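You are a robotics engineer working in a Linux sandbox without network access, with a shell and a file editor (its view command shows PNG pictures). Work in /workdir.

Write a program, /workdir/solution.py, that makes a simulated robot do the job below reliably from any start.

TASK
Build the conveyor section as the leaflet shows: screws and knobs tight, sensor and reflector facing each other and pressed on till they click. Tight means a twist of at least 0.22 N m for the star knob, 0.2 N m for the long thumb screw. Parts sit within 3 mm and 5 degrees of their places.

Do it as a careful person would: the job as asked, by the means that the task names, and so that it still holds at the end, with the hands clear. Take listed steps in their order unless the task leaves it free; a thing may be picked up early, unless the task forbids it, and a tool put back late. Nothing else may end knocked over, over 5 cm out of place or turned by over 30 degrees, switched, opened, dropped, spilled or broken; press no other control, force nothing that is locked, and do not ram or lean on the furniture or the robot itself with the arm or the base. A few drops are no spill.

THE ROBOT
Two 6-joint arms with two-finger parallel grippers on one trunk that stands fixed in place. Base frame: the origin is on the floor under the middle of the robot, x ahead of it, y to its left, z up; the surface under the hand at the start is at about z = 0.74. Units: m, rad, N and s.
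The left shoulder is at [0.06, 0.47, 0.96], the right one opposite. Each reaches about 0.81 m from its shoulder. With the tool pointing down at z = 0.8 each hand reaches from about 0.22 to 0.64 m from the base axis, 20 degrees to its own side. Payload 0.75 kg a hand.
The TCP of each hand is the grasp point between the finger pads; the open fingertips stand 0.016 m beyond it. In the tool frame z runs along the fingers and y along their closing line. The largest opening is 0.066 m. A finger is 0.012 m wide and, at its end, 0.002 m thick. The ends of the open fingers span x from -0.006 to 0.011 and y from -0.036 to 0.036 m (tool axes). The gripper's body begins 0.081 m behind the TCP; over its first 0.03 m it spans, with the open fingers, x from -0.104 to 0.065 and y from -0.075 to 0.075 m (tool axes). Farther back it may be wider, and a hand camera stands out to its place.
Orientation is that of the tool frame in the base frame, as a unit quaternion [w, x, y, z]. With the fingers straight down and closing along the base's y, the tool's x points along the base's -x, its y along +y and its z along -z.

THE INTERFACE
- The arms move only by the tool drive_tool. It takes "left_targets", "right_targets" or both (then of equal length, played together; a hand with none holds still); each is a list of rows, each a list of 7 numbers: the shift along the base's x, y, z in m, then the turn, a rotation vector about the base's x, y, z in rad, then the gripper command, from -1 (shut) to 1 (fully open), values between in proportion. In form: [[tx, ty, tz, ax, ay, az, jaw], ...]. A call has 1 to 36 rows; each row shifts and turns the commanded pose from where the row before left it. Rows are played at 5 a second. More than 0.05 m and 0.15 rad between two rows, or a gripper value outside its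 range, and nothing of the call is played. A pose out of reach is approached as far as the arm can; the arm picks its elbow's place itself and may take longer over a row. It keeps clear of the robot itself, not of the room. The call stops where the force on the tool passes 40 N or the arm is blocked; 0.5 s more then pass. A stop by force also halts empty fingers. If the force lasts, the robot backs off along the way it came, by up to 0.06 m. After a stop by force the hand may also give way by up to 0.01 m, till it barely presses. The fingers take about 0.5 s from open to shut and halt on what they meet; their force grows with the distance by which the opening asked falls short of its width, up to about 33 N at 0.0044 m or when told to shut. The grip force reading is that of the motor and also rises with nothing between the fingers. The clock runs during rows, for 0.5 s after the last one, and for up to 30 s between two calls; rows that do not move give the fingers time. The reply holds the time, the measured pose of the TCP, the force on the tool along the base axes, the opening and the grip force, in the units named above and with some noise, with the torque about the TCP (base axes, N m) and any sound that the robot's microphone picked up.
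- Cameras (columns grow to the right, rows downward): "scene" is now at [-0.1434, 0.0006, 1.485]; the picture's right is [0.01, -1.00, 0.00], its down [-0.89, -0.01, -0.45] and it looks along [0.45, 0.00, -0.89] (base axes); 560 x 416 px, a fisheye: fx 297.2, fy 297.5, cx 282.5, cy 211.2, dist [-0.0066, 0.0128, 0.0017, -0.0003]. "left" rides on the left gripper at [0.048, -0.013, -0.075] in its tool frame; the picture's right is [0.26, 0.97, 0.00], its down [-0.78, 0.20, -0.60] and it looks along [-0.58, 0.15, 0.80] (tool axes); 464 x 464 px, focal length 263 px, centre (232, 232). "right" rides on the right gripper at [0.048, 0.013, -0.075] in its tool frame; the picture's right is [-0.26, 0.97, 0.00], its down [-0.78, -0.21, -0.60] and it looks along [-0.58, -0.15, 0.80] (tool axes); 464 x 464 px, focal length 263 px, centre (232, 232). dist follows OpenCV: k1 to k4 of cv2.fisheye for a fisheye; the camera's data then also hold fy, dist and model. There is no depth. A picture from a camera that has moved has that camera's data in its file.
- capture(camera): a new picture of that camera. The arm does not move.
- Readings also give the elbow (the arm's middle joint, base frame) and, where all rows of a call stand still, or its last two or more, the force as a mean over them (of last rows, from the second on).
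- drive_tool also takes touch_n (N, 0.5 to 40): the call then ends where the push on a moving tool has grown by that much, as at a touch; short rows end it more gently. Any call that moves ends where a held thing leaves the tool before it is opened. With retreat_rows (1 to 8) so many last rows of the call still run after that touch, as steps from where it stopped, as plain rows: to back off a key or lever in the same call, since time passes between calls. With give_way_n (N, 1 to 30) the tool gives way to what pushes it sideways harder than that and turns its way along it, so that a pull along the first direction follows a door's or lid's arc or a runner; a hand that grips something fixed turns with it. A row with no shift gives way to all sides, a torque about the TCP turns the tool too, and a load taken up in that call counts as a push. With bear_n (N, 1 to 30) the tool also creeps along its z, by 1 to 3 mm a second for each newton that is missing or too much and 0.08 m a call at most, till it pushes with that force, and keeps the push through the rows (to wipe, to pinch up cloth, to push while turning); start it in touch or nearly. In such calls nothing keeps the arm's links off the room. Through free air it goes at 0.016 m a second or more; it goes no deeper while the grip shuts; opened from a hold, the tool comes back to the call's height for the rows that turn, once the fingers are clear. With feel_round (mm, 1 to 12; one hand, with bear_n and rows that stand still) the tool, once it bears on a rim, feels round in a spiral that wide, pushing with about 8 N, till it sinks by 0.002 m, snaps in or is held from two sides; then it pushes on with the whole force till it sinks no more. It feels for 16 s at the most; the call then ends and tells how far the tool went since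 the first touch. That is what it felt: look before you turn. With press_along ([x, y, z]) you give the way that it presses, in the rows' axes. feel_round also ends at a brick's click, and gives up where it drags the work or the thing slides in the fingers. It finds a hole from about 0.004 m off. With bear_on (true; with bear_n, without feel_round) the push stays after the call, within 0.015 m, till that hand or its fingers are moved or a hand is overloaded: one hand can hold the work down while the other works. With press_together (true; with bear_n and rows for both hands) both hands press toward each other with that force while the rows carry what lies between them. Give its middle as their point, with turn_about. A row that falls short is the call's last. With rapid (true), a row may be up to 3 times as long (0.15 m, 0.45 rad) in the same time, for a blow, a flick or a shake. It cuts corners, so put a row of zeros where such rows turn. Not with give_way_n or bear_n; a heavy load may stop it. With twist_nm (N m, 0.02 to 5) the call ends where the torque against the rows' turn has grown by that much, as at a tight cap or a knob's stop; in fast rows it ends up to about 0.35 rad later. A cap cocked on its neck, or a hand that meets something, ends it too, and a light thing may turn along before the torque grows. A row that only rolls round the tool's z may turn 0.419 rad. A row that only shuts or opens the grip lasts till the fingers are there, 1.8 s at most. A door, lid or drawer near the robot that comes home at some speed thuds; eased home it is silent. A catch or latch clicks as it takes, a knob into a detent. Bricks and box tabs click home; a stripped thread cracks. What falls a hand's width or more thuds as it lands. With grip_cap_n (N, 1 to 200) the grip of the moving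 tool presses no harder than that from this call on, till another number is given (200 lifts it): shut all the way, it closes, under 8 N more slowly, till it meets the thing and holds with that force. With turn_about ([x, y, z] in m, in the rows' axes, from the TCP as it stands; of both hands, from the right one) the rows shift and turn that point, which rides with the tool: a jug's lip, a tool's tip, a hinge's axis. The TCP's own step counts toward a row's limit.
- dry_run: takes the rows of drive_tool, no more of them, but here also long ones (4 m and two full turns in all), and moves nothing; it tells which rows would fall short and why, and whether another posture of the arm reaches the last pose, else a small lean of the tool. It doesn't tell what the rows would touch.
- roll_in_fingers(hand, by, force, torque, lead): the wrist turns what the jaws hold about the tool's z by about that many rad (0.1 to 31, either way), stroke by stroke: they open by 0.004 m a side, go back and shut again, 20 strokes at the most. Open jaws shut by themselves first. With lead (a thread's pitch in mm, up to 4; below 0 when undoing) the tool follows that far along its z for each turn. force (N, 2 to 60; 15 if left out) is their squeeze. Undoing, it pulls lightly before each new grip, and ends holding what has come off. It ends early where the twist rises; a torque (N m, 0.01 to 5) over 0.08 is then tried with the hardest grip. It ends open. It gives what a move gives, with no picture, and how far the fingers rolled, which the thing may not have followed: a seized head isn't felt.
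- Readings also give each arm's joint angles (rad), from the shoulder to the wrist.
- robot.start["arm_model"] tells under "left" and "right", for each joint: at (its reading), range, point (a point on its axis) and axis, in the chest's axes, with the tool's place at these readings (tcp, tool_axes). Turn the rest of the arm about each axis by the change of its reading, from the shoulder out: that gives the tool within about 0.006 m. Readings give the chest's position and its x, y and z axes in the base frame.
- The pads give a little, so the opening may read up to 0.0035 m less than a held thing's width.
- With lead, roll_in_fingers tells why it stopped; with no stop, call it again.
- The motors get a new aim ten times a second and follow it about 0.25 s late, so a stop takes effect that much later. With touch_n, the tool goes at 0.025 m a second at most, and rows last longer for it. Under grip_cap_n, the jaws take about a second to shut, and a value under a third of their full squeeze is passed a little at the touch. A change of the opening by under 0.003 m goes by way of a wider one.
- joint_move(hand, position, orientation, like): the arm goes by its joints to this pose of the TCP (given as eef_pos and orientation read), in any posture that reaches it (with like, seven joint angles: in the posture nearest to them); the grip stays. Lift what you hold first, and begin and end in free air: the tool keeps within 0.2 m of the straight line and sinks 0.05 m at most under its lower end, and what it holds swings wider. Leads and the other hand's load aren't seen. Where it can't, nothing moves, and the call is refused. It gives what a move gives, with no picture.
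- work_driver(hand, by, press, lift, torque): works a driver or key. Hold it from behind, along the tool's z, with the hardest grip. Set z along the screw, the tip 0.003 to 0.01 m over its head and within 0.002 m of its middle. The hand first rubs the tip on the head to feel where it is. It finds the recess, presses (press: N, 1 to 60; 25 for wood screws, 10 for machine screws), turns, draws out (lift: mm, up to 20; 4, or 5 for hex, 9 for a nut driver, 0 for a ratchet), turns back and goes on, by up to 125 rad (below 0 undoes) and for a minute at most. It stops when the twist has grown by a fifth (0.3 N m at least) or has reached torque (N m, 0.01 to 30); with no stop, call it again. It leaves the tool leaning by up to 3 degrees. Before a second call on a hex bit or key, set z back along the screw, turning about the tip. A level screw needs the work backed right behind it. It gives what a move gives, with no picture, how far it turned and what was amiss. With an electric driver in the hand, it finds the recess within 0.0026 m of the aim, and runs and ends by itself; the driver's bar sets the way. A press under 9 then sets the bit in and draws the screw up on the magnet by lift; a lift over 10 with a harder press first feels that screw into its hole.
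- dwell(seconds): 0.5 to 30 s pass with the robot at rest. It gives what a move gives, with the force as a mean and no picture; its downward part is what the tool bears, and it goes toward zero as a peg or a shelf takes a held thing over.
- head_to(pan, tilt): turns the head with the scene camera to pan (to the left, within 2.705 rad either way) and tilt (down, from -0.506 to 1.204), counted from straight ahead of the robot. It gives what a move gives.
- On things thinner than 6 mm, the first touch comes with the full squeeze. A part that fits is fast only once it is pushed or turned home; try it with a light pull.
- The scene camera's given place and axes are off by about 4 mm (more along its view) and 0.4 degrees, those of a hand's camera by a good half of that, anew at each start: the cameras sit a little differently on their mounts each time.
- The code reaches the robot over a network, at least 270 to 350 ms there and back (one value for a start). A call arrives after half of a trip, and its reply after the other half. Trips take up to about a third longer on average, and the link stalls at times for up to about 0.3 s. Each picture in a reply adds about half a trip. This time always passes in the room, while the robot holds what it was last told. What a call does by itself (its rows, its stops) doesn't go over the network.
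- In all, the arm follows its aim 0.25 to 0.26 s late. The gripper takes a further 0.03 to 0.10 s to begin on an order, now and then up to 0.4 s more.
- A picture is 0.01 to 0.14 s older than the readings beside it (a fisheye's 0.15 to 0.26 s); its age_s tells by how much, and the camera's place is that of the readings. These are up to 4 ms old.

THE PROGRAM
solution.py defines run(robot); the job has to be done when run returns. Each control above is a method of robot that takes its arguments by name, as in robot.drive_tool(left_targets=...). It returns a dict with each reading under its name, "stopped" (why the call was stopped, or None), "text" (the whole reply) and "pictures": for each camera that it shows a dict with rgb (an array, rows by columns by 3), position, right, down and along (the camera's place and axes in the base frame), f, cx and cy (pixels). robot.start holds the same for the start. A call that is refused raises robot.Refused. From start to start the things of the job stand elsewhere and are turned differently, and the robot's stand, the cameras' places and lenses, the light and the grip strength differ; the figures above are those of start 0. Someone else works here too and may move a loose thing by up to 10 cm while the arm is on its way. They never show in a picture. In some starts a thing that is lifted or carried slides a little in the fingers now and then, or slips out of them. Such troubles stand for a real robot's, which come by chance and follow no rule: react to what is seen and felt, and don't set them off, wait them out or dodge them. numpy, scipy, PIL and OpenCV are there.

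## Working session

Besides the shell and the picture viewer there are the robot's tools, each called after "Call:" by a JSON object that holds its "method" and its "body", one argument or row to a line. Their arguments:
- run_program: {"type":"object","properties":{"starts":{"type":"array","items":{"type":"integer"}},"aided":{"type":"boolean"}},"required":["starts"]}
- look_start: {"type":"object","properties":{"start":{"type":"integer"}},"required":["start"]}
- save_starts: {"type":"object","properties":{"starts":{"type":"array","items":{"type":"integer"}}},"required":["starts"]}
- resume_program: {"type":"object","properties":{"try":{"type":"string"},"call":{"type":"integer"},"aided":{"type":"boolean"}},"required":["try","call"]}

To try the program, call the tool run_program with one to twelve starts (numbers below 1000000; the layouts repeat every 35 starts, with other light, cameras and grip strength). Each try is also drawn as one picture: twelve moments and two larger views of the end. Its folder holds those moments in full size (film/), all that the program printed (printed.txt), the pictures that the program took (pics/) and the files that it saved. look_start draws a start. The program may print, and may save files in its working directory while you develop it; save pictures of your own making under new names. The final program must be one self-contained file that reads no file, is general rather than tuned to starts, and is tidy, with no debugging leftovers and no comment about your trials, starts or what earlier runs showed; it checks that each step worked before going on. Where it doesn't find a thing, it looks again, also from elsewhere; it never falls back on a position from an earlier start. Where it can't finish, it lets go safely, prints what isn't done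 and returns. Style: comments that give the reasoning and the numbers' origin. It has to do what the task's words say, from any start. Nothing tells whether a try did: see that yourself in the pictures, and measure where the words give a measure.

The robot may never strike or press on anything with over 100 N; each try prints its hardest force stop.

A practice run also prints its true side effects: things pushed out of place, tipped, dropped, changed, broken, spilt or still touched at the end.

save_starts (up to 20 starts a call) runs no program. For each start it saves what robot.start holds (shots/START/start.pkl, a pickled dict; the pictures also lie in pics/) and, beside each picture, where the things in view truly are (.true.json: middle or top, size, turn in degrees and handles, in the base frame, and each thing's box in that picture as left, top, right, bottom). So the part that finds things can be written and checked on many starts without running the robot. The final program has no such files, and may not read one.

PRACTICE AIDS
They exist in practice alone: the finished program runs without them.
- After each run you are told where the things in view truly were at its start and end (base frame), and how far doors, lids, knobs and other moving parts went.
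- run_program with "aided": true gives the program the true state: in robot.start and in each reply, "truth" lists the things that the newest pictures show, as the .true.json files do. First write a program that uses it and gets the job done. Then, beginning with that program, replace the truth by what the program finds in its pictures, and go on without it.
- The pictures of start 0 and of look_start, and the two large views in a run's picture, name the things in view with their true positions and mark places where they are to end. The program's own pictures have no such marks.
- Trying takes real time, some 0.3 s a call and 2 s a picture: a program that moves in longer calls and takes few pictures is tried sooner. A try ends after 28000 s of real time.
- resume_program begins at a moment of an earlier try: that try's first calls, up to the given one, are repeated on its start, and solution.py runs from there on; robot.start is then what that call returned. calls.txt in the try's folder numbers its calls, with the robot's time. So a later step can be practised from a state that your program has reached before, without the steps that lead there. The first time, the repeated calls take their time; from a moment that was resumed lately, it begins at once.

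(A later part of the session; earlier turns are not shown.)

```bash
cd /workdir && cat src/p8_job.py
```

```text
# ---------------------------------------------------------------- the job

# seat: the part's pose on the frame, as in the leaflet. entry: how far above it the part first meets its hole's rim.
Place = namedtuple("Place", "name kind seat entry")
# head: how high it is gripped. travel: from the thread's first turn till it is home. twist: what the task asks.
Thread = namedtuple("Thread", "head width travel twist")
THREADS = {SCREW: Thread(0.065, 0.025, 0.0076, 0.2), KNOB: Thread(0.0195, 0.035, 0.0085, 0.22)}
PITCH = 1.25 * MM  # both threads are M8
STROKE = 2.85  # the wrist turns from minus to plus this angle
UPRIGHT_REACH = 0.582
STIFFNESS = 80  # of the joints, in N m per rad
RAIL_TOP = WALL_TOP + 22


def leaflet_places(far):
    """All places in the leaflet's order. far is the sign of the frame's y on the side away from the robot."""
    across = rot(EZ * 90 * DEG)
    sides = ((far, "far"), (-far, "near"))
    places = [Place(f"roller {k + 1}", ROLLER, at(x, 0, AXLE_Z, across), 0.0143) for k, x in enumerate(SLOTS[::far])]
    places += [Place("end stop", STOP, at(HOLE_X, 0, PLATE_TOP), 0)]
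    places += [Place(f"{name} thumb screw", SCREW, at(HOLE_X, m * HOLE_Y, PLATE_TOP), 0.008) for m, name in sides]
    places += [Place(f"{name} rail", RAIL, at(STUD, m * WALL_Y, WALL_TOP), 0.034) for m, name in sides]
    places += [Place(f"{name} star knob", KNOB, at(STUD, m * WALL_Y, STUD_TOP - 1.5), 0.0015) for m, name in sides]
    eyes = {-1: Place("light sensor", SENSOR, at(SENSOR_PIN, -WALL_Y, RAIL_TOP, across), 0.012),
            1: Place("reflector", REFLECTOR, at(SENSOR_PIN, WALL_Y, RAIL_TOP, across.T), 0.012)}
    return places + [eyes[m] for m, _ in sides]


def dragged(F, site, step):
    """The frame's poses while a point of it is drawn by step over the table. It turns about its centre of
    friction, 20 mm toward the end plate, like a body whose feet are 0.15 m from there (fitted to trial pulls)."""
    poses = [F]
    for _ in range(5):
        centre = carry(F, (0.02, 0, 0))
        n = np.cross(EZ, carry(F, site) - centre)
        slide = step / 5 - n * (n @ step / 5) / (0.15 ** 2 + n @ n)
        F = shifted(swivelled(F, centre, EZ * (n @ slide) / 0.15 ** 2), slide)
        poses.append(F)
    return poses


def drag_force(poses, grasp):
    """The frame begins to slide at 15 to 19 N."""
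    return 15 * unit((poses[-1] @ grasp - poses[0] @ grasp)[:3, 3])


class Job(Hands):
    def __init__(self, robot):
        super().__init__(Rig(robot))
        self.places, self.fitted = [], {}  # the fitted parts go by their places' names
        self.stalls = dict.fromkeys(SIGN, 0)  # how often each arm has failed to move the frame
        self.slack = 0.001  # how far a screw or knob may be beyond UPRIGHT_REACH
        self.hunts = 0  # counted so that each looks from other sides

    # -- step 1: the frame

    def awkwardness(self, F, owners):
        """What a pose of the frame costs in handovers, and how far the screws and knobs are beyond an upright hand."""
        points = carry(F, [place.seat[:3, 3] for place in self.places])[:, :2]
        reach = np.array([np.linalg.norm(points - arm.shoulder[:2], axis=1) for arm in self.arms])
        own = reach[owners, np.arange(len(points))]
        turned = np.array([place.kind in (SCREW, KNOB) for place in self.places])
        limits = np.array([UPRIGHT_REACH if place.kind is KNOB else 0.68 for place in self.places])
        return ramp(own - limits, -0.03, 0).sum(), reach.min(0)[turned].max() - UPRIGHT_REACH

    def plan_pull(self):
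        """The pull that brings the screws and studs within reach of an upright hand with the least ado:
        (arm, grasp, the frame's poses on the way, the loose parts that have to go first)."""
        F = self.rig.frame
        loose = [t for t in self.things if t.seat is None]
        fixed = GRID[self.blocked() | cells_under((t.shape, t.T) for t in loose if not t.kind.grasps)][::3]
        fixed = fixed[(np.abs(fixed - F[:2, 3]) < (0.4, 0.45)).all(1)]
        fixed = fixed[(np.abs((fixed - F[:2, 3]) @ F[:2, :2]) > FRAME.bounds[1][:2] + 0.008).any(1)]
        skins = [(t, carry(t.T, t.shape.skin)[:, :2]) for t in loose if t.kind.grasps]

        def touches(poses, points, margin):
            return any((np.abs((points - T[:2, 3]) @ T[:2, :2]) < FRAME.bounds[1][:2] + margin).all(1).any() for T in poses)

        owners = self.owners()
        wall = -WALL_Y * np.sign(F[0, 1])
        options = []
        for u, dx, dy in product((-123, -73, -23, 27, 77, 108), np.arange(-0.24, 0.03, 0.01), np.arange(-0.18, 0.181, 0.012)):
            site = np.array([u, wall, 35]) * MM  # the pads are below the slots
            poses = dragged(F, site, np.array([dx, dy, 0]))
            handovers, beyond = self.awkwardness(poses[-1], owners)
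            askew = abs(wrap(2 * heading(poses[-1]) + math.pi)) / 2
            options.append((handovers + 200 * max(beyond + 0.012, 0) + 10 * (beyond > -0.005) + 8 * math.hypot(dx, dy) + 6 * askew, site, poses))
        best = (np.inf,)
        for cost, site, poses in sorted(options, key=lambda o: o[0]):
            if cost > best[0]:
                break
            if touches(poses[1:], fixed, 0.007):
                continue
            in_way = [t for t, points in skins if touches(poses[1:], points, 0.008)
                      or touches(poses[-1:], points, 0.075 if t.kind is RAIL else 0.015)]  # room for the hand
            cost += sum(1.5 + 4 * (t.kind is ROLLER) for t in in_way) + 1.5 * touches(poses[-1:], fixed, 0.018)
            for arm, yaw, lean in product(self.arms, (0, 180), range(-42, 43, 7)) if cost < best[0] else ():
                R = rot(EZ * yaw * DEG) @ DOWN @ rot(EY * lean * DEG)
                grasp = pose(R, site - R @ PAD)
                strains = [strain(arm, raised(T @ grasp, up)) for T in (F, poses[-1]) for up in (0, 0.04)]
                if None in strains:
                    continue
                J = forward(arm.shoulder, inverse(arm.shoulder, F @ grasp))[1][:3]
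                lead = norm(J @ J.T @ drag_force(poses, grasp)) / STIFFNESS  # at 60 mm the arm counts as blocked
                total = cost + 0.5 * max(strains) + 25 * lead + 200 * max(lead - 0.04, 0) + 3 * self.stalls[arm.side]
                solids = [(t.shape, t.T) for t in self.things if t not in in_way] + [(FRAME, F)]
                if total < best[0] and cramp(F @ grasp, 0.04, solids) < 0.65:
                    best = (total, arm, grasp, poses, in_way)
                    say("   lead %.0f" % (lead / MM), arm.side, "%.1f" % total)
        if len(best) == 1 or self.awkwardness(best[3][-1], owners)[1] > self.awkwardness(F, owners)[1] - 0.003:
            raise Trouble("there is no room to bring the frame within reach")
        say("pull", "%.1f" % best[0], best[1].side, best[2][:3, 3], F[:2, 3], "to", best[3][-1][:2, 3], "%.0f" % (heading(best[3][-1]) / DEG), self.awkwardness(best[3][-1], owners), [t.name for t in best[4]])
        return best[1:]

    def owners(self):
        """For each place, the index of the arm on whose side its part lies. Rails can go to either side."""
        owners = []
        for place in self.places:
            ys = [t.centre[1] for t in self.things if t.kind is place.kind]
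            owners.append(int(np.mean(ys) < 0) if ys and place.kind is not RAIL else 0)
        return owners

    def pull(self, arm, grasp, poses):
        self.use(arm)
        arm.set_jaws(0.04)
        self.go(arm, raised(poses[0] @ grasp, 0.045))
        seen = self.sight_frame(self.look(arm))
        if seen is None:
            raise Trouble("the frame is no longer where it was")
        arm.settle(raised(seen @ grasp, 0.045), 0.002)
        stopped = arm.move(seen @ grasp, 0.06)
        if stopped or abs(arm.grip(0) - 0.021) > 0.005:
            raise Trouble("the fingers did not get hold of the frame's wall")
        arm.grip_width = arm.width()
        # The soft joints have to be aimed ahead to bring up the force, and further if the frame still falls short.
        force = drag_force(poses, grasp)
        stops = [inverse(arm.shoulder, T @ grasp) for T in poses]
        aims = stops[:1] + [q + force @ forward(arm.shoulder, q)[1][:3] / STIFFNESS for q in stops]
        for _ in range(2):
            path = [a + (b - a) * s for a, b in zip(aims, aims[1:]) for s in np.arange(1, 5) / 4]
            stopped = arm.follow(path + path[-1:], free=False)
            short = gap(poses[-1] @ grasp, arm.tool())[:3] @ unit(force)
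            say("  pulled", stopped, mmdeg(gap(arm.tool(), poses[-1] @ grasp)), arm.reading("wrist_force"))
            self.stalls[arm.side] += bool(stopped)
            if stopped or short < 0.008:
                break
            aims = [aims[-1], inverse(arm.shoulder, shifted(forward(arm.shoulder, aims[-1])[0], short * unit(force)))]
        reached = min(poses, key=lambda T: norm(gap(arm.tool(), T @ grasp)[:3]))
        self.rig.frame_moved(0.009, 0.05, shifted(reached, gap(arm.tool(), reached @ grasp)[:3] * (1, 1, 0)))
        self.let_go(arm, 0.05 * EZ)
        self.check_frame()
        say("  frame", self.rig.frame[:2, 3], "%.1f" % (heading(self.rig.frame) / DEG), self.awkwardness(self.rig.frame, self.owners()))

    def way_later(self, kind, T, F, limit=6.0):
        """A way to take a part up from T when its turn comes, with the frame standing at F; None if it is hemmed in."""
        built = takewhile(lambda place: place.kind is not kind, self.places)
        station = Station(kind, T, [(FRAME, F)] + [(place.kind.shape, F @ place.seat) for place in built], True)
        return next(filter(None, (station.way(arm, grasp, limit) for grasp in kind.grasps for arm in self.arms)), None)

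    def bring_frame_near(self):
        """Screws and knobs can only be turned by an upright hand, which does not reach as far as the frame stands."""
        self.slack = 0.006  # it is not pulled at again for what the arm's reach has to spare
        for _ in range(5):
            if self.awkwardness(self.rig.frame, self.owners())[1] < 0:
                return
            arm, grasp, poses, in_way = self.plan_pull()
            end = shifted(poses[-1], 0.008 * unit(drag_force(poses, grasp)))  # a pull may go that much too far
            in_way += [t for t in self.things if t.seat is None and t.kind not in (ROLLER, BLOCK, LEAFLET) and t not in in_way
                       and norm(t.centre - end[:3, 3]) < 0.3 and not self.way_later(t.kind, t.T, end)]
            for thing in sorted(in_way, key=lambda t: t.centre[0]):
                self.inspect(thing)
                goal = poses[-1] @ next(p.seat for p in self.places if p.kind is thing.kind)
                places = self.free_places(thing, swept(poses, 0.02))
                # It goes where the hand that will fit it reaches with ease, or else the hand that is nearest.
                if not any(self.shift(thing, [(cost + 3 * max(abs(norm(T[:2, 3] - hand.shoulder[:2]) - 0.39) - 0.09, 0)
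                                               + 0.3 * norm(T[:2, 3] - thing.centre[:2]), T) for cost, T in places],
                                      lambda start, limit: self.way_later(start.kind, start.T, end, limit), 6)
                           for hand in (self.nearest_arm(goal[:3, 3]), self.nearest_arm(thing.centre))):
                    raise Trouble(f"no place was found to put the {thing.name} out of the way")
            self.pull(arm, grasp, poses)
        raise Trouble("the frame could not be brought within reach")

    # -- steps 2 to 7: what all parts have in common

    def align(self, arm, seat, rise):
        """Holds the part over its seat, seeing both in one picture. Gives the tool's pose for the part when seated."""
        goal, checked = None, False
        for _ in range(4):
            if goal is None:
                self.go(arm, raised(self.rig.frame @ seat @ inv(arm.held), rise + 0.004))
            seen = self.sight_frame(self.see_held(arm))
            if seen is None and not checked:
                self.rig.frame_moved(0.006, 0.02)
                self.go(arm, viewpoint(arm, self.rig.frame[:3, 3], 0.3))
                if self.sight_frame(self.see_held(arm)) is None:
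                    raise Trouble("the frame is no longer where it was")
                goal, checked = None, True
                continue
            seen = self.rig.frame if seen is None else seen
            last, goal = goal, seen @ seat @ inv(arm.held)
            say("  align", mmdeg(gap(seen @ seat, arm.tool() @ arm.held)), "lean %.0f" % (angle_between(goal[:3, 2], -EZ) / DEG))
            arm.settle(raised(goal, rise + 0.002 * (last is None)), 0.7 * MM, 2)
            if last is not None and norm(gap(goal, last)[:3]) < 1.2 * MM:
                break
        if goal is None:
            raise Trouble("the frame could not be made out")
        return goal

    def landings(self, arm, goal, entry, count, within=np.inf, doubt=1.2 * MM):
        """Sets the held part down on its rim again and again, and yields the goal under the tool and the height over it.
        The joints stick, so it lands a millimetre or so off its aim and cannot be slid. The readings tell where it
        landed, and the next aim is the likeliest spot that is left. Only landings within a distance
        of their aim are yielded; that distance grows by a tenth each time."""
        steps = np.arange(-6, 6.1, 0.25) * MM
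        spots = np.stack(np.meshgrid(steps, steps), -1).reshape(-1, 2)
        odds, bias = np.exp(-0.5 * (spots ** 2).sum(1) / doubt ** 2), np.zeros(2)
        for k in range(count):
            aim = spots[np.argmax(odds)]
            target = shifted(goal, np.r_[aim + bias, entry])
            stopped = arm.follow([inverse(arm.shoulder, raised(target, z * MM)) for z in (4, 4, 2, 0, -2.5, -5, -6.5)], free=False)
            if stopped or not arm.holds():
                raise Trouble(f"the {arm.thing.name} could not be set down ({stopped or 'it slipped'})")
            spot, height = np.split(gap(arm.tool(), goal)[:3], [2])
            say("   peck", k, aim / MM, mmdeg(gap(arm.tool(), goal)))
            if norm(aim - spot) < within * (1 + 0.1 * k):
                yield shifted(goal, np.r_[spot, 0]), height[0]
                if arm.thing.kind is SCREW:
                    # Its tip stays at the aim while the pressed arm gives sideways, so it swings by a degree in the fingers.
                    seated, spot = goal @ arm.held, aim
                    arm.move(raised(goal, entry + 0.005), free=False)
                    self.see_held(arm, 0.01)
                    goal = seated @ inv(arm.held)
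                    arm.settle(raised(goal, entry + 0.005), 0.7 * MM, 2)
                odds *= 1 - 0.85 * np.exp(-0.5 * ((spots - spot) ** 2).sum(1) / (0.7 * MM) ** 2)
            bias += 0.4 * (aim - spot)

    def insert(self, arm, seat, entry):
        """Gets the held part into its holes and down on its seat. Gives the tool's pose there."""
< truncated lines 241-282 >
...t.
        earlier = [self.fitted[p.name] for p in self.places[:self.places.index(place)] if p.kind is place.kind is ROLLER]
        relays = earlier * (self.nearest_arm(spare[0].centre) is not self.nearest_arm(goal[:3, 3]))
        thing = next((t for t in spare + relays if self.plan(self.station(t), self.station(t, goal), place.kind is KNOB, 5)), spare[0])
        self.fitted = {name: t for name, t in self.fitted.items() if t is not thing}
        arm = self.fetch(thing, place.seat, upright=place.kind is KNOB)
        seat = inv(self.rig.frame) @ self.best_goal(arm, self.rig.frame @ place.seat)
        {STOP: self.lay_stop, SCREW: self.stand_screw, KNOB: self.start_knob,
         SENSOR: self.press_on, REFLECTOR: self.press_on}.get(place.kind, self.drop_in)(arm, thing, seat, place.entry)
        self.fitted[place.name] = thing

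    def spare_parts(self, kind):
        return [t for t in self.things if t.kind is kind and t not in self.fitted.values()]

    # -- and what is their own

    def drop_in(self, arm, thing, seat, entry):
        """Rollers and rails."""
        self.insert(arm, seat, entry)
        self.let_go(arm)
        self.see_seated(arm, thing, seat)

    def lay_stop(self, arm, thing, seat, entry):
        """Nothing guides the stop, so it is let go once it has landed close to its aim."""
        goal = self.align(arm, seat, 0.004)
        next(self.landings(arm, goal, entry, 14, 0.6 * MM), None)
        self.let_go(arm)
        thing.seat = seat
        self.check_stop(thing)

    def check_stop(self, stop):
        """The screws need the stop's holes nearly over their threads. Until one stands in it, it can be laid anew."""
        seat = at(HOLE_X, 0, PLATE_TOP)
        seen = self.see_seated(self.nearest_arm((self.rig.frame @ seat)[:3, 3]), stop, stop.seat, (0.18, 0.24, 0.21))
        stop.seat = flat(*seen[:2, 3], heading(seen), seat[2, 3])
        off = max(norm(carry(stop.seat, hole) - carry(seat, hole)) for hole in np.outer((-1, 1), EY) * HOLE_Y * MM)
        say("  stop off %.1f" % (off / MM))
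        if off > 4 * MM and len(self.spare_parts(SCREW)) == 2:
            self.fitted.pop("end stop", None)
            raise Trouble(f"the end stop lies {off / MM:.1f} mm off its holes")

    def in_stop(self, seat):
        """A screw's seat, moved to where the stop's hole now is."""
        hole = carry(self.fitted["end stop"].seat, (0, math.copysign(HOLE_Y * MM, seat[1, 3]), 0))
        return shifted(seat, (hole - seat[:3, 3]) * (1, 1, 0))

    def stand_screw(self, arm, thing, seat, entry):
        """The screw stands in the stop's hole until it is gripped anew from above."""
        self.insert(arm, self.in_stop(seat), entry)
        self.let_go(arm, -0.035 * arm.tool()[:3, 2])
        thing.seat = self.in_stop(seat)

    def start_knob(self, arm, thing, seat, entry):
        """The knob would fall off the stud, so it is held until a light pull shows that the thread has caught."""
        seat = min(spins(seat, EZ, range(0, 360, 4)),
                   key=lambda S: abs(inverse(arm.shoulder, self.rig.frame @ S @ inv(arm.held))[5] + STROKE - 0.1))
        for _ in range(2):
            goal = self.align(arm, seat, entry + 0.004)
            if norm(arm.held[:2, 3]) > 2.5 * MM or angle_between(arm.held[:3, 2], -EZ) > 3 * DEG:
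                raise Trouble("the star knob has slid off the wrist's axis")
            for error in self.landings(arm, goal, entry, 8, 1.1 * MM):
                stopped = arm.roll(STROKE, twist_nm=0.3)
                say("   knob", stopped, mmdeg(gap(arm.tool(), goal))[:3], arm.held[:2, 3] / MM, self.rig.heard.strip())
                if not arm.tug():
                    arm.grip(arm.grip_width + SPARE)
                    arm.thing, thing.seat, thing.caught = None, raised(seat, -PITCH), True
                    return
                arm.roll(inverse(arm.shoulder, goal)[5])
        raise Trouble("the star knob's thread would not catch")

    def press_on(self, arm, thing, seat, entry):
        """The sensor and the reflector. They are never pulled at, since a light pull takes them off again."""
        self.rig.heard = ""
        goal = self.insert(arm, seat, entry)
        for depth in (6, 10, 15):
            if "snap" not in self.rig.heard:
                arm.follow([inverse(arm.shoulder, raised(goal, -depth * MM))] * 2, free=False)
        if "snap" not in self.rig.heard:
            raise Trouble(f"the {thing.name} did not click")
        self.let_go(arm)
        turn = gap(self.see_seated(arm, thing, seat), seat)[5]
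        say("  eye", self.rig.heard.split(), "%.1f" % (turn / DEG))
        if "pop" in self.rig.heard.rpartition("snap")[2] or abs(turn) > 4 * DEG:
            raise Trouble(f"the {thing.name} is not fast and square on its pin")

    def take_head(self, thing):
        """Grips the head of a screw or knob over its foot, with the wrist turned back for a stroke. Gives the arm."""
        thread, arm = THREADS[thing.kind], self.nearest_arm((self.rig.frame @ thing.seat)[:3, 3], 0)
        self.use(arm)

        def upright(lean=np.zeros(3)):
            head = carry(self.rig.frame @ shifted(thing.seat, lean), (0, 0, thread.head))
            return pose(rot(EZ * (arm.azimuth(head) + STROKE)) @ DOWN, head + EZ * PAD[2])

        def round_head():
            off = gap(arm.tool(), upright())[:3]
            return norm(off[:2]) < 3 * MM and abs(off[2]) < 6 * MM

        lean, ready = np.zeros(3), False
        if round_head():
            arm.reset_aim()
            arm.grip(thread.width + SPARE)
            if gap(arm.tool(), upright())[2] < -2.5 * MM:  # much lower, the fingertips would sweep the stop's wall
                arm.move(at_height(arm.tool(), upright()[2, 3]))
            ready = round_head() and not arm.roll(-STROKE, twist_nm=0.3)
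        if not ready:
            # Slipping fingers walk off sideways, and turning back there would sweep the frame along.
            if norm(gap(arm.tool(), upright())[:3]) < 0.025:
                arm.grip_width = OPEN
                self.let_go(arm, 0.03 * EZ)
            arm.set_jaws(thread.width + SPARE)
            self.go(arm, raised(upright(), 0.03))
            seen = self.see_seated(arm, thing, thing.seat)
            lean = (carry(seen, (0, 0, thread.head)) - carry(thing.seat, (0, 0, thread.head))) * (1, 1, 0)
            if thing.caught or norm(lean) < 3 * MM:  # that is as likely the camera's error, so the difference is split
                thing.seat, lean = shifted(thing.seat, lean / 2), np.zeros(3)
            arm.set_jaws(thread.width + SPARE)
            self.go(arm, raised(upright(lean), 0.03))
            arm.settle(raised(upright(lean), 0.03), 1.2 * MM, 2)
            if arm.move(upright(lean), 0.06):
                raise Trouble(f"the fingers met something on the way down to the {thing.name}")
        arm.settle(upright(lean), 1.5 * MM, 2)
        say("   straddle", mmdeg(gap(arm.tool(), upright(lean)))[:3], "lean", lean / MM, ready)
        arm.grip_width = arm.grip(0)
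        if abs(arm.grip_width + 0.0015 - thread.width) > 0.005:
            raise Trouble(f"the grip on the {thing.name} closed to {arm.grip_width / MM:.0f} mm")
        if lean.any():
            arm.move(upright(), 0.03, free=False)
        return arm

    def catch_thread(self, place):
        """Gives a screw or knob a turn, and a light pull to see that it has caught.
        If the stop's hole is off the thread, the screw's tip first draws the stop along."""
        thing = self.fitted[place.name]
        for _ in range(3):
            if place.kind is SCREW:
                self.check_stop(self.fitted["end stop"])
                thing.seat = self.in_stop(thing.seat)
            over = at_height(pose(thing.seat[:3, :3], place.seat[:3, 3]), thing.seat[2, 3])
            off = self.rig.frame[:3, :3] @ gap(over, thing.seat)[:3]
            arm = self.take_head(thing)
            goal = arm.tool()
            if norm(off) > 1.2 * MM:
                goal = shifted(goal, off)
                arm.move(raised(arm.tool(), 0.002), free=False)
                arm.settle(raised(goal, 0.002), 0.7 * MM, 3)
            arm.move(raised(goal, -0.002), 0.03, free=False)
            say("  drawn", off / MM, mmdeg(gap(arm.tool(), goal)))
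            arm.roll(STROKE, twist_nm=0.16)
            turned = arm.tool()
            thing.seat, thing.caught = over, not arm.tug()
            if not thing.caught:
                arm.move(turned, 0.03, free=False)
            self.let_go(arm)
            if thing.caught:
                thing.seat = raised(thing.seat, -PITCH)
                return
        del self.fitted[place.name]
        raise Trouble(f"the {thing.name}'s thread would not catch")

    def tighten(self, place):
        """Turns a screw or knob stroke by stroke until the measured twist is over what the task asks."""
        thing, thread = self.fitted[place.name], THREADS[place.kind]
        home, resists, twists = place.seat[2, 3] - thread.travel, False, [0.0]
        wanted = thread.twist + 0.08  # the reading's noise is 0.025 N m
        for stroke in range(18):
            arm = self.take_head(thing)
            start, gripped = arm.joints()[5], arm.tool()
            if not resists:
                # A stop comes a quarter of a second late, so the last turns are made slowly.
                step = 0.42 if thing.seat[2, 3] - home > 3 * MM else 0.12
                arm.follow([inverse(arm.shoulder, raised(gripped, -0.002))], free=False)
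                resists = arm.roll(min(STROKE, start + 35.5 * step), step, twist_nm=0.16)
            say("%6.1f stroke" % self.rig.last["t"], stroke, "w %.1f" % (arm.width() / MM), "turned %.2f" % (arm.joints()[5] - start), "%.2f" % arm.twist(), mmdeg(gap(arm.tool(), gripped))[:3], arm.reading("wrist_force"), str(resists)[:40], self.rig.heard.strip())
            if arm.width() < thread.width - 0.007:
                raise Trouble(f"the fingers slid off the {thing.name}")
            if resists and norm(gap(arm.tool(), gripped)[:2]) < 3 * MM:
                twists.append(arm.bear_round(wanted))
                resists = twists[-1] > 0.14
            thing.seat = raised(thing.seat, -min(PITCH * (arm.joints()[5] - start) / (2 * math.pi), thing.seat[2, 3] - home))
            if twists[-1] >= wanted or sum(twist >= thread.twist for twist in twists) == 2:  # or the grip bears no more
                break
        arm.grip_width = thread.width + 0.01
        self.let_go(arm)
        thing.caught = thing.tight = max(twists) >= thread.twist
        if not thing.tight:
            raise Trouble(f"the {thing.name} turns without getting tight")
        say("  tight, left %.1f" % ((thing.seat[2, 3] - home) / MM))

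    # -- the order of things

    def prepare(self):
        for arm in self.arms:
            arm.reset_aim()
            self.park(arm)
        self.find_frame()
        from_head = self.rig.frame
        for arm in self.arms:
            self.calibrate(arm)
        self.head_fix = self.rig.frame @ inv(from_head)
        for thing in self.things:
            thing.T = self.head_fix @ thing.T
        self.places = leaflet_places(int(np.sign(self.rig.frame[0, 1])))
        self.seek(list(STOCK))

    def find_again(self, kinds):
        """A part that is not on the bench may have fallen on the frame."""
        self.seek(kinds)
        self.hunts += 1
        for kind in kinds:
            spots = [self.lost_at.get(kind)] + list(carry(self.rig.frame, [(0.09, 0, 0), (-0.09, 0, 0)]))
            for spot in spots:
                if self.missing(kind) and spot is not None:
                    self.hunt(kind, spot, 0.6 * math.sin(2 * self.hunts))
        if any(self.missing(kind) for kind in kinds):
            raise Trouble("it was not found")

    def next_step(self):
        """The first thing in the leaflet's order that is not done: (its name, a method, its arguments), or None."""
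        if not self.places:
            return "finding the parts", self.prepare, ()
        if lost := [kind for kind in STOCK if self.missing(kind) and kind is not BLOCK]:
            return f"looking for the {lost[0].name}", self.find_again, (lost,)
        self.fitted = {name: t for name, t in self.fitted.items() if t in self.things and t.seat is not None}
        loose = []
        for place, following in zip(self.places, self.places[1:] + self.places[:1]):
            if place.name not in self.fitted:
                if self.awkwardness(self.rig.frame, self.owners())[1] > self.slack:
                    return "bringing the frame near", self.bring_frame_near, ()
                return f"fitting the {place.name}", self.fit_part, (place,)
            if place.kind in THREADS and not self.fitted[place.name].caught:
                return f"starting the {place.name}", self.catch_thread, (place,)
            loose += [place] * (not self.is_done(place))
            if loose and following.kind is not SCREW:  # the stop has to be free to shift till both screws have caught
                return f"tightening the {loose[0].name}", self.tighten, (loose[0],)
        return None

    def is_done(self, place):
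        return place.name in self.fitted and (place.kind not in THREADS or self.fitted[place.name].tight)

    def work(self):
        failures = {}
        while step := self.next_step():
            name, method, arguments = step
            checkpoint(self, name)
            try:
                method(*arguments)
            except Exception as trouble:  # a freak picture that upsets the arithmetic is a trouble like any other
                print(f"While {name}: {trouble}.")
                say("TROUBLE", name, trouble, "" if isinstance(trouble, Trouble) else __import__("traceback").format_exc())
                failures[name] = failures.get(name, 0) + 1
                for _ in range(3):
                    try:
                        self.recover()
                        if "frame" in str(trouble) and self.places:
                            self.check_frame()
                        break
                    except Trouble as further:
                        print(f"Then: {further}.")
                        say("TROUBLE then", further)
                if failures[name] == 6 or any(arm.thing for arm in self.arms):
                    break
        try:
            for arm in self.arms:
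                if arm.thing:  # it is lowered till it rests on something
                    arm.move(at_height(arm.tool(), TABLE + 0.019), 0.05, free=False, touch_n=5)
                    self.let_go(arm)
            self.use(None)
        except Trouble as trouble:
            print(f"While drawing the arm back: {trouble}.")
        left = [place.name for place in self.places if not self.is_done(place)]
        print("The conveyor section is built." if self.places and not left else f"Not done: {', '.join(left) or 'anything'}.")


def run(robot):
    robot = Counted(robot)
    Job(robot).work()
```

```bash
cd /workdir && sed -n 238,285p src/p8_job.py; cat dev/dbg.py; cat dev/o2.py; cat dev/all.sh
```

```text
    def insert(self, arm, seat, entry):
        """Gets the held part into its holes and down on its seat. Gives the tool's pose there."""
        # A screw that has swung far in the fingers is better gripped anew.
        for count, doubt in ((6, 1.4), (7, 2.1)) if arm.thing.kind is SCREW else ((10, 1.2), (16, 2.1), (24, 3.0)):
            for goal, height in self.landings(arm, self.align(arm, seat, entry + 0.003), entry, count, doubt=doubt * MM):
                if height < entry - 0.0027:
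                    arm.move(raised(goal, -0.003), 0.03, free=False)
                    say("  down", mmdeg(gap(arm.tool(), goal)), arm.reading("wrist_force"))
                    if gap(arm.tool(), goal)[2] < 0.003 and arm.holds():
                        return goal
                    break
            arm.move(raised(goal, entry + 0.006), 0.04, free=False)
            arm.reset_aim()
            self.rig.frame_moved(0.0015, 0.005)
        raise Trouble(f"the {arm.thing.name} would not go into its place")

    def see_seated(self, arm, thing, seat, distances=(0, 0.2, 0.25)):
        """Measures a released part against the frame in one picture; gives its pose on the frame.
        A distance of 0 is the look from where the hand is."""
        thing.seat = seat
        self.rig.frame_moved(0.001, 0.003)
        for distance in distances:
            view = self.look_at(thing.kind, self.rig.frame @ seat, distance, arm) if distance else self.look(arm)
            seen = self.sight_frame(view)
            thing.T = (self.rig.frame if seen is None else seen) @ seat
            starts, tilt = spins(thing.T, EZ, thing.kind.lobes), 2
            if thing.kind is STOP:  # it lies flat, but may have slid
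                starts, tilt = starts + search(view, thing.shape, thing.T, 0.012, np.arange(-15, 16, 3) * DEG), 0.5
            if thing.kind is SCREW and not thing.caught:  # it can lean by 7 degrees in the stop's hole
                starts += [S for turn in np.arange(8) * math.pi / 4 for S in spins(thing.T, rot(EZ * turn) @ EX, (4, 8))]
            found = max((fit(view, thing.shape, T, spread((2.5, 2.5, 1), (tilt, tilt, 4))) for T in starts), key=lambda f: f.score)
            self.rig.note("seated " + thing.name, view, found, thing)
            if seen is None:
                self.check_frame()
            elif found.score > 0.5 * arm.keenness:
                return seat @ inv(thing.T) @ found.T
        return seat if thing.caught else self.lose(thing)

    def fit_part(self, place):
        if place.kind is SCREW:
            self.check_stop(self.fitted["end stop"])
        goal = self.rig.frame @ place.seat
        spare = sorted(self.spare_parts(place.kind), key=lambda t: norm(t.centre - goal[:3, 3]))[:2]
        # A roller for a slot that its hand cannot reach is passed on by way of a nearer slot.
        earlier = [self.fitted[p.name] for p in self.places[:self.places.index(place)] if p.kind is place.kind is ROLLER]
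        relays = earlier * (self.nearest_arm(spare[0].centre) is not self.nearest_arm(goal[:3, 3]))
        thing = next((t for t in spare + relays if self.plan(self.station(t), self.station(t, goal), place.kind is KNOB, 5)), spare[0])
        self.fitted = {name: t for name, t in self.fitted.items() if t is not thing}

# ======== development only
import pickle, os, time
np.set_printoptions(precision=2, suppress=True, linewidth=170)
LOGF=open('log.txt','w') if os.getcwd()!='/workdir' else None
def say(*a):
    s=' '.join(str(x) for x in a)
    if LOGF: LOGF.write(s+'\n'); LOGF.flush()
    else: print(s)
def mmdeg(d): return np.round(np.r_[d[:3]*1000,np.degrees(d[3:])],1)
def draw(view,items,sc=2,blind=True):
    im=cv2.resize(np.ascontiguousarray(view.rgb[...,::-1]),None,fx=sc,fy=sc,interpolation=cv2.INTER_CUBIC)
    if blind:
        cs,_=cv2.findContours(cv2.resize(view.blind,None,fx=sc,fy=sc,interpolation=cv2.INTER_NEAREST),cv2.RETR_LIST,cv2.CHAIN_APPROX_SIMPLE); cv2.drawContours(im,cs,-1,(255,0,255),1)
    for (shape,T),col in zip(items,[(0,0,255),(0,255,0),(255,128,0),(0,255,255)]*9):
        for p in view.pixels(view.edges(shape,T)[0]): cv2.circle(im,tuple(np.round((p+0.5)*sc-0.5).astype(int).tolist()),1,col,-1)
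    return im
def truth(rd,name): return [t for t in rd['truth'] if t['name']==name]
def keep(view,**kw):
    d=dict(rgb=view.rgb,T=view.T.copy(),focal=view.focal,centre=view.centre,fisheye=view.fisheye,blind=view.blind.copy(),**{k:getattr(view,k) for k in ('told_joints','side','width','tool') if hasattr(view,k)}); d.update(kw); return d
def unkeep(d):
    T=d['T']; v=View(dict(rgb=d['rgb'],f=d['focal'][0],fy=d['focal'][1],cx=d['centre'][0]+.5,cy=d['centre'][1]+.5,dist=d['fisheye'],right=T[:3,0],down=T[:3,1],along=T[:3,2],position=T[:3,3]))
    v.blind=d['blind'].copy()
    for k in ('told_joints','side','width','tool'):
        if k in d: setattr(v,k,d[k])
    return v
SAVE=[]; NPIC=[0]
def note(self,what,view,found,thing):
    ref=self.frame if thing is None else thing.T; shape=FRAME if thing is None else thing.shape; NPIC[0]+=1
    say('%6.1f'%self.last['t'],'p%d'%NPIC[0],what,getattr(view,'side','scene'),'score %.2f n %d'%(found.score,found.count),None if found.T is None else mmdeg(gap(found.T,ref)))
    if LOGF:
        os.makedirs('v',exist_ok=True)
        cv2.imwrite('v/%03d.jpg'%NPIC[0],draw(view,[(shape,ref if found.T is None else found.T)]),[1,88])
        pickle.dump(keep(view,what=what,found=found.T,ref=ref,rgb=cv2.imencode('.png',view.rgb)[1],blind=cv2.imencode('.png',view.blind)[1],screens=[(SHAPES.index(s),T) for s,T in view.screens]),open('v/%03d.pkl'%NPIC[0],'wb'))
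Rig.note=note
KINDS=[v for v in list(globals().values()) if isinstance(v,Kind)]; SHAPES=[FRAME]+[k.shape for k in KINDS]
def loadv(f):
    d=pickle.load(open(f,'rb')); d['rgb']=cv2.imdecode(d['rgb'],-1); d['blind']=cv2.imdecode(d['blind'],-1); v=unkeep(d); v.screens=[(SHAPES[i],T) for i,T in d['screens']]; return v,d
class Counted:
    def __init__(s,robot,n=0): s.r=robot; s.n=n; s.start=robot.start; s.Refused=robot.Refused
    def __getattr__(s,name):
        def f(**kw):
            s.n+=1
            o=getattr(s.r,name)(**kw)
            if name!='capture':
                with open('replies.txt','a') as g: g.write('#%d %s %s\n%s\n'%(s.n,name,{k:(v if 'targets' not in k else len(v)) for k,v in kw.items()},o['text']))
            return o
        return f
class Pk(pickle.Pickler):
    def persistent_id(s,o):
        if isinstance(o,Counted): return ('robot',0)
        if isinstance(o,Kind): return ('kind',o.name)
        if isinstance(o,Shape) and any(o is x for x in SHAPES): return ('shape',[k.name for k in KINDS if k.shape is o][0] if o is not FRAME else 'frame')
        if isinstance(o,type) and o.__name__ in globals() and globals()[o.__name__] is o and o.__module__ not in('builtins',) and 'scipy' not in o.__module__ and 'functools' not in o.__module__: return ('class',o.__name__)
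def checkpoint(job,tag=''):
    n=job.rig.robot.n
    with open('ck%d.pkl'%n,'wb') as f: Pk(f).dump(job)
    say('== checkpoint',n,tag,'t=%.0f'%job.rig.last['t'])
def restore(path,robot):
    class Up(pickle.Unpickler):
        def persistent_load(s,p):
            K={k.name:k for k in KINDS}
            return robot if p[0]=='robot' else K[p[1]] if p[0]=='kind' else globals()[p[1]] if p[0]=='class' else FRAME if p[1]=='frame' else K[p[1]].shape
    return Up(open(path,'rb')).load()
NAMES={'short steel roller':ROLLER,'guide rail':RAIL,'end stop':STOP,'long thumb screw':SCREW,'star knob':KNOB,'light sensor':SENSOR,'reflector':REFLECTOR}
def truth_things(tr):
    out=[]
    for t in tr:
        if t['name'] in NAMES:
            k=NAMES[t['name']]; T=k.lying(*t['centre'][:2],t['yaw']*DEG)
            if k is ROLLER: T[2,3]=t['centre'][2]
            out.append(Thing(k,T))
    return out
exec(open('dev/off.py').read().split("if __name__")[0])
import time
OUT=[]
def say(*a):
    if a[0] in('shift','plan','pull','TROUBLE') or str(a[0]).startswith('   lead'): OUT.append(a)
def checkpoint(*a): pass
for S in map(int,sys.argv[1:]):
    job,b=offline(S); OUT.clear()
    if S in (11,17,25,12,14,28):
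        F=job.rig.frame; bench=(GRID[...,0]>max(F[0,3]-0.29,0.24))&(np.abs(GRID[...,1]-F[1,3])<0.62); job.top=bench; job.blocked=lambda bench=bench: ~bench
    blk=job.things[-1]
    if any(clearance(carry(t.T,t.shape.skin)+0.02*EZ,[(blk.shape,raised(blk.T,.02))])<0.008 for t in job.things[:-2]): job.things.pop()
    a=picture(job,'%d'%S); t0=time.time(); N=[0]
    def pick(thing,plan): plan.arm.thing=thing; plan.arm.held=inv(plan.grasp.tool); plan.arm.grip_width=plan.grasp.width; thing.seat=None; N[0]+=1; job.busy=plan.arm
    def set_down(arm,tool,goal,on_frame): arm.thing.T=goal; arm.thing.seat=inv(job.rig.frame)@goal if on_frame else None; arm.thing=None
    def pull(arm,grasp,poses): job.rig.spells[-1]['pose']=poses[-1]
    def put(arm,thing,seat,entry): thing.seat=seat.copy(); thing.T=job.rig.frame@seat; arm.thing=None
    job.pick=pick; job.set_down=set_down; job.pull=pull; job.inspect=job.check_stop=lambda *a:None; job.drop_in=job.lay_stop=job.stand_screw=job.start_knob=job.press_on=put
    job.tighten=lambda p: job.tight.add(p.name); job.use=lambda a:None
    def rec(): raise SystemError
    job.recover=rec
    import io,contextlib
    try:
        with contextlib.redirect_stdout(io.StringIO()): job.work()
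    except SystemError: pass
    lead=[o for o in OUT if str(o[0]).startswith('   lead')]
    print(S,'carries',N[0],'t %.0f'%(time.time()-t0),lead[-1][0].strip() if lead else '',lead[-1][1] if lead else '','| shifts:',' '.join(o[1].split()[-1]+('*' if float(o[5])>4 else '') for o in OUT if o[0]=='shift'),'| hard:',' '.join('%s %s/%s'%(o[1].split()[-1],o[3],o[4]) for o in OUT if o[0]=='plan' and float(o[3])>3.5),[str(o[1:]) for o in OUT if o[0]=='TROUBLE'] or '',flush=True)
    cv2.imwrite('/tmp/lay%02d.png'%S,np.hstack([a,picture(job)]))
#!/bin/bash
cd /workdir; cat src/p*.py dev/dbg.py dev/o2.py > /tmp/o2.py; export OMP_NUM_THREADS=1; L=(${@:-$(seq 0 34)}); A=(); B=(); for i in ${!L[@]}; do if ((i%2)); then A+=(${L[$i]}); else B+=(${L[$i]}); fi; done
(timeout 570 python3 /tmp/o2.py ${A[@]} > /tmp/o2a.log 2>&1 &  timeout 570 python3 /tmp/o2.py ${B[@]} > /tmp/o2b.log 2>&1; wait); sort -n /tmp/o2a.log /tmp/o2b.log | cut -c1-230
```

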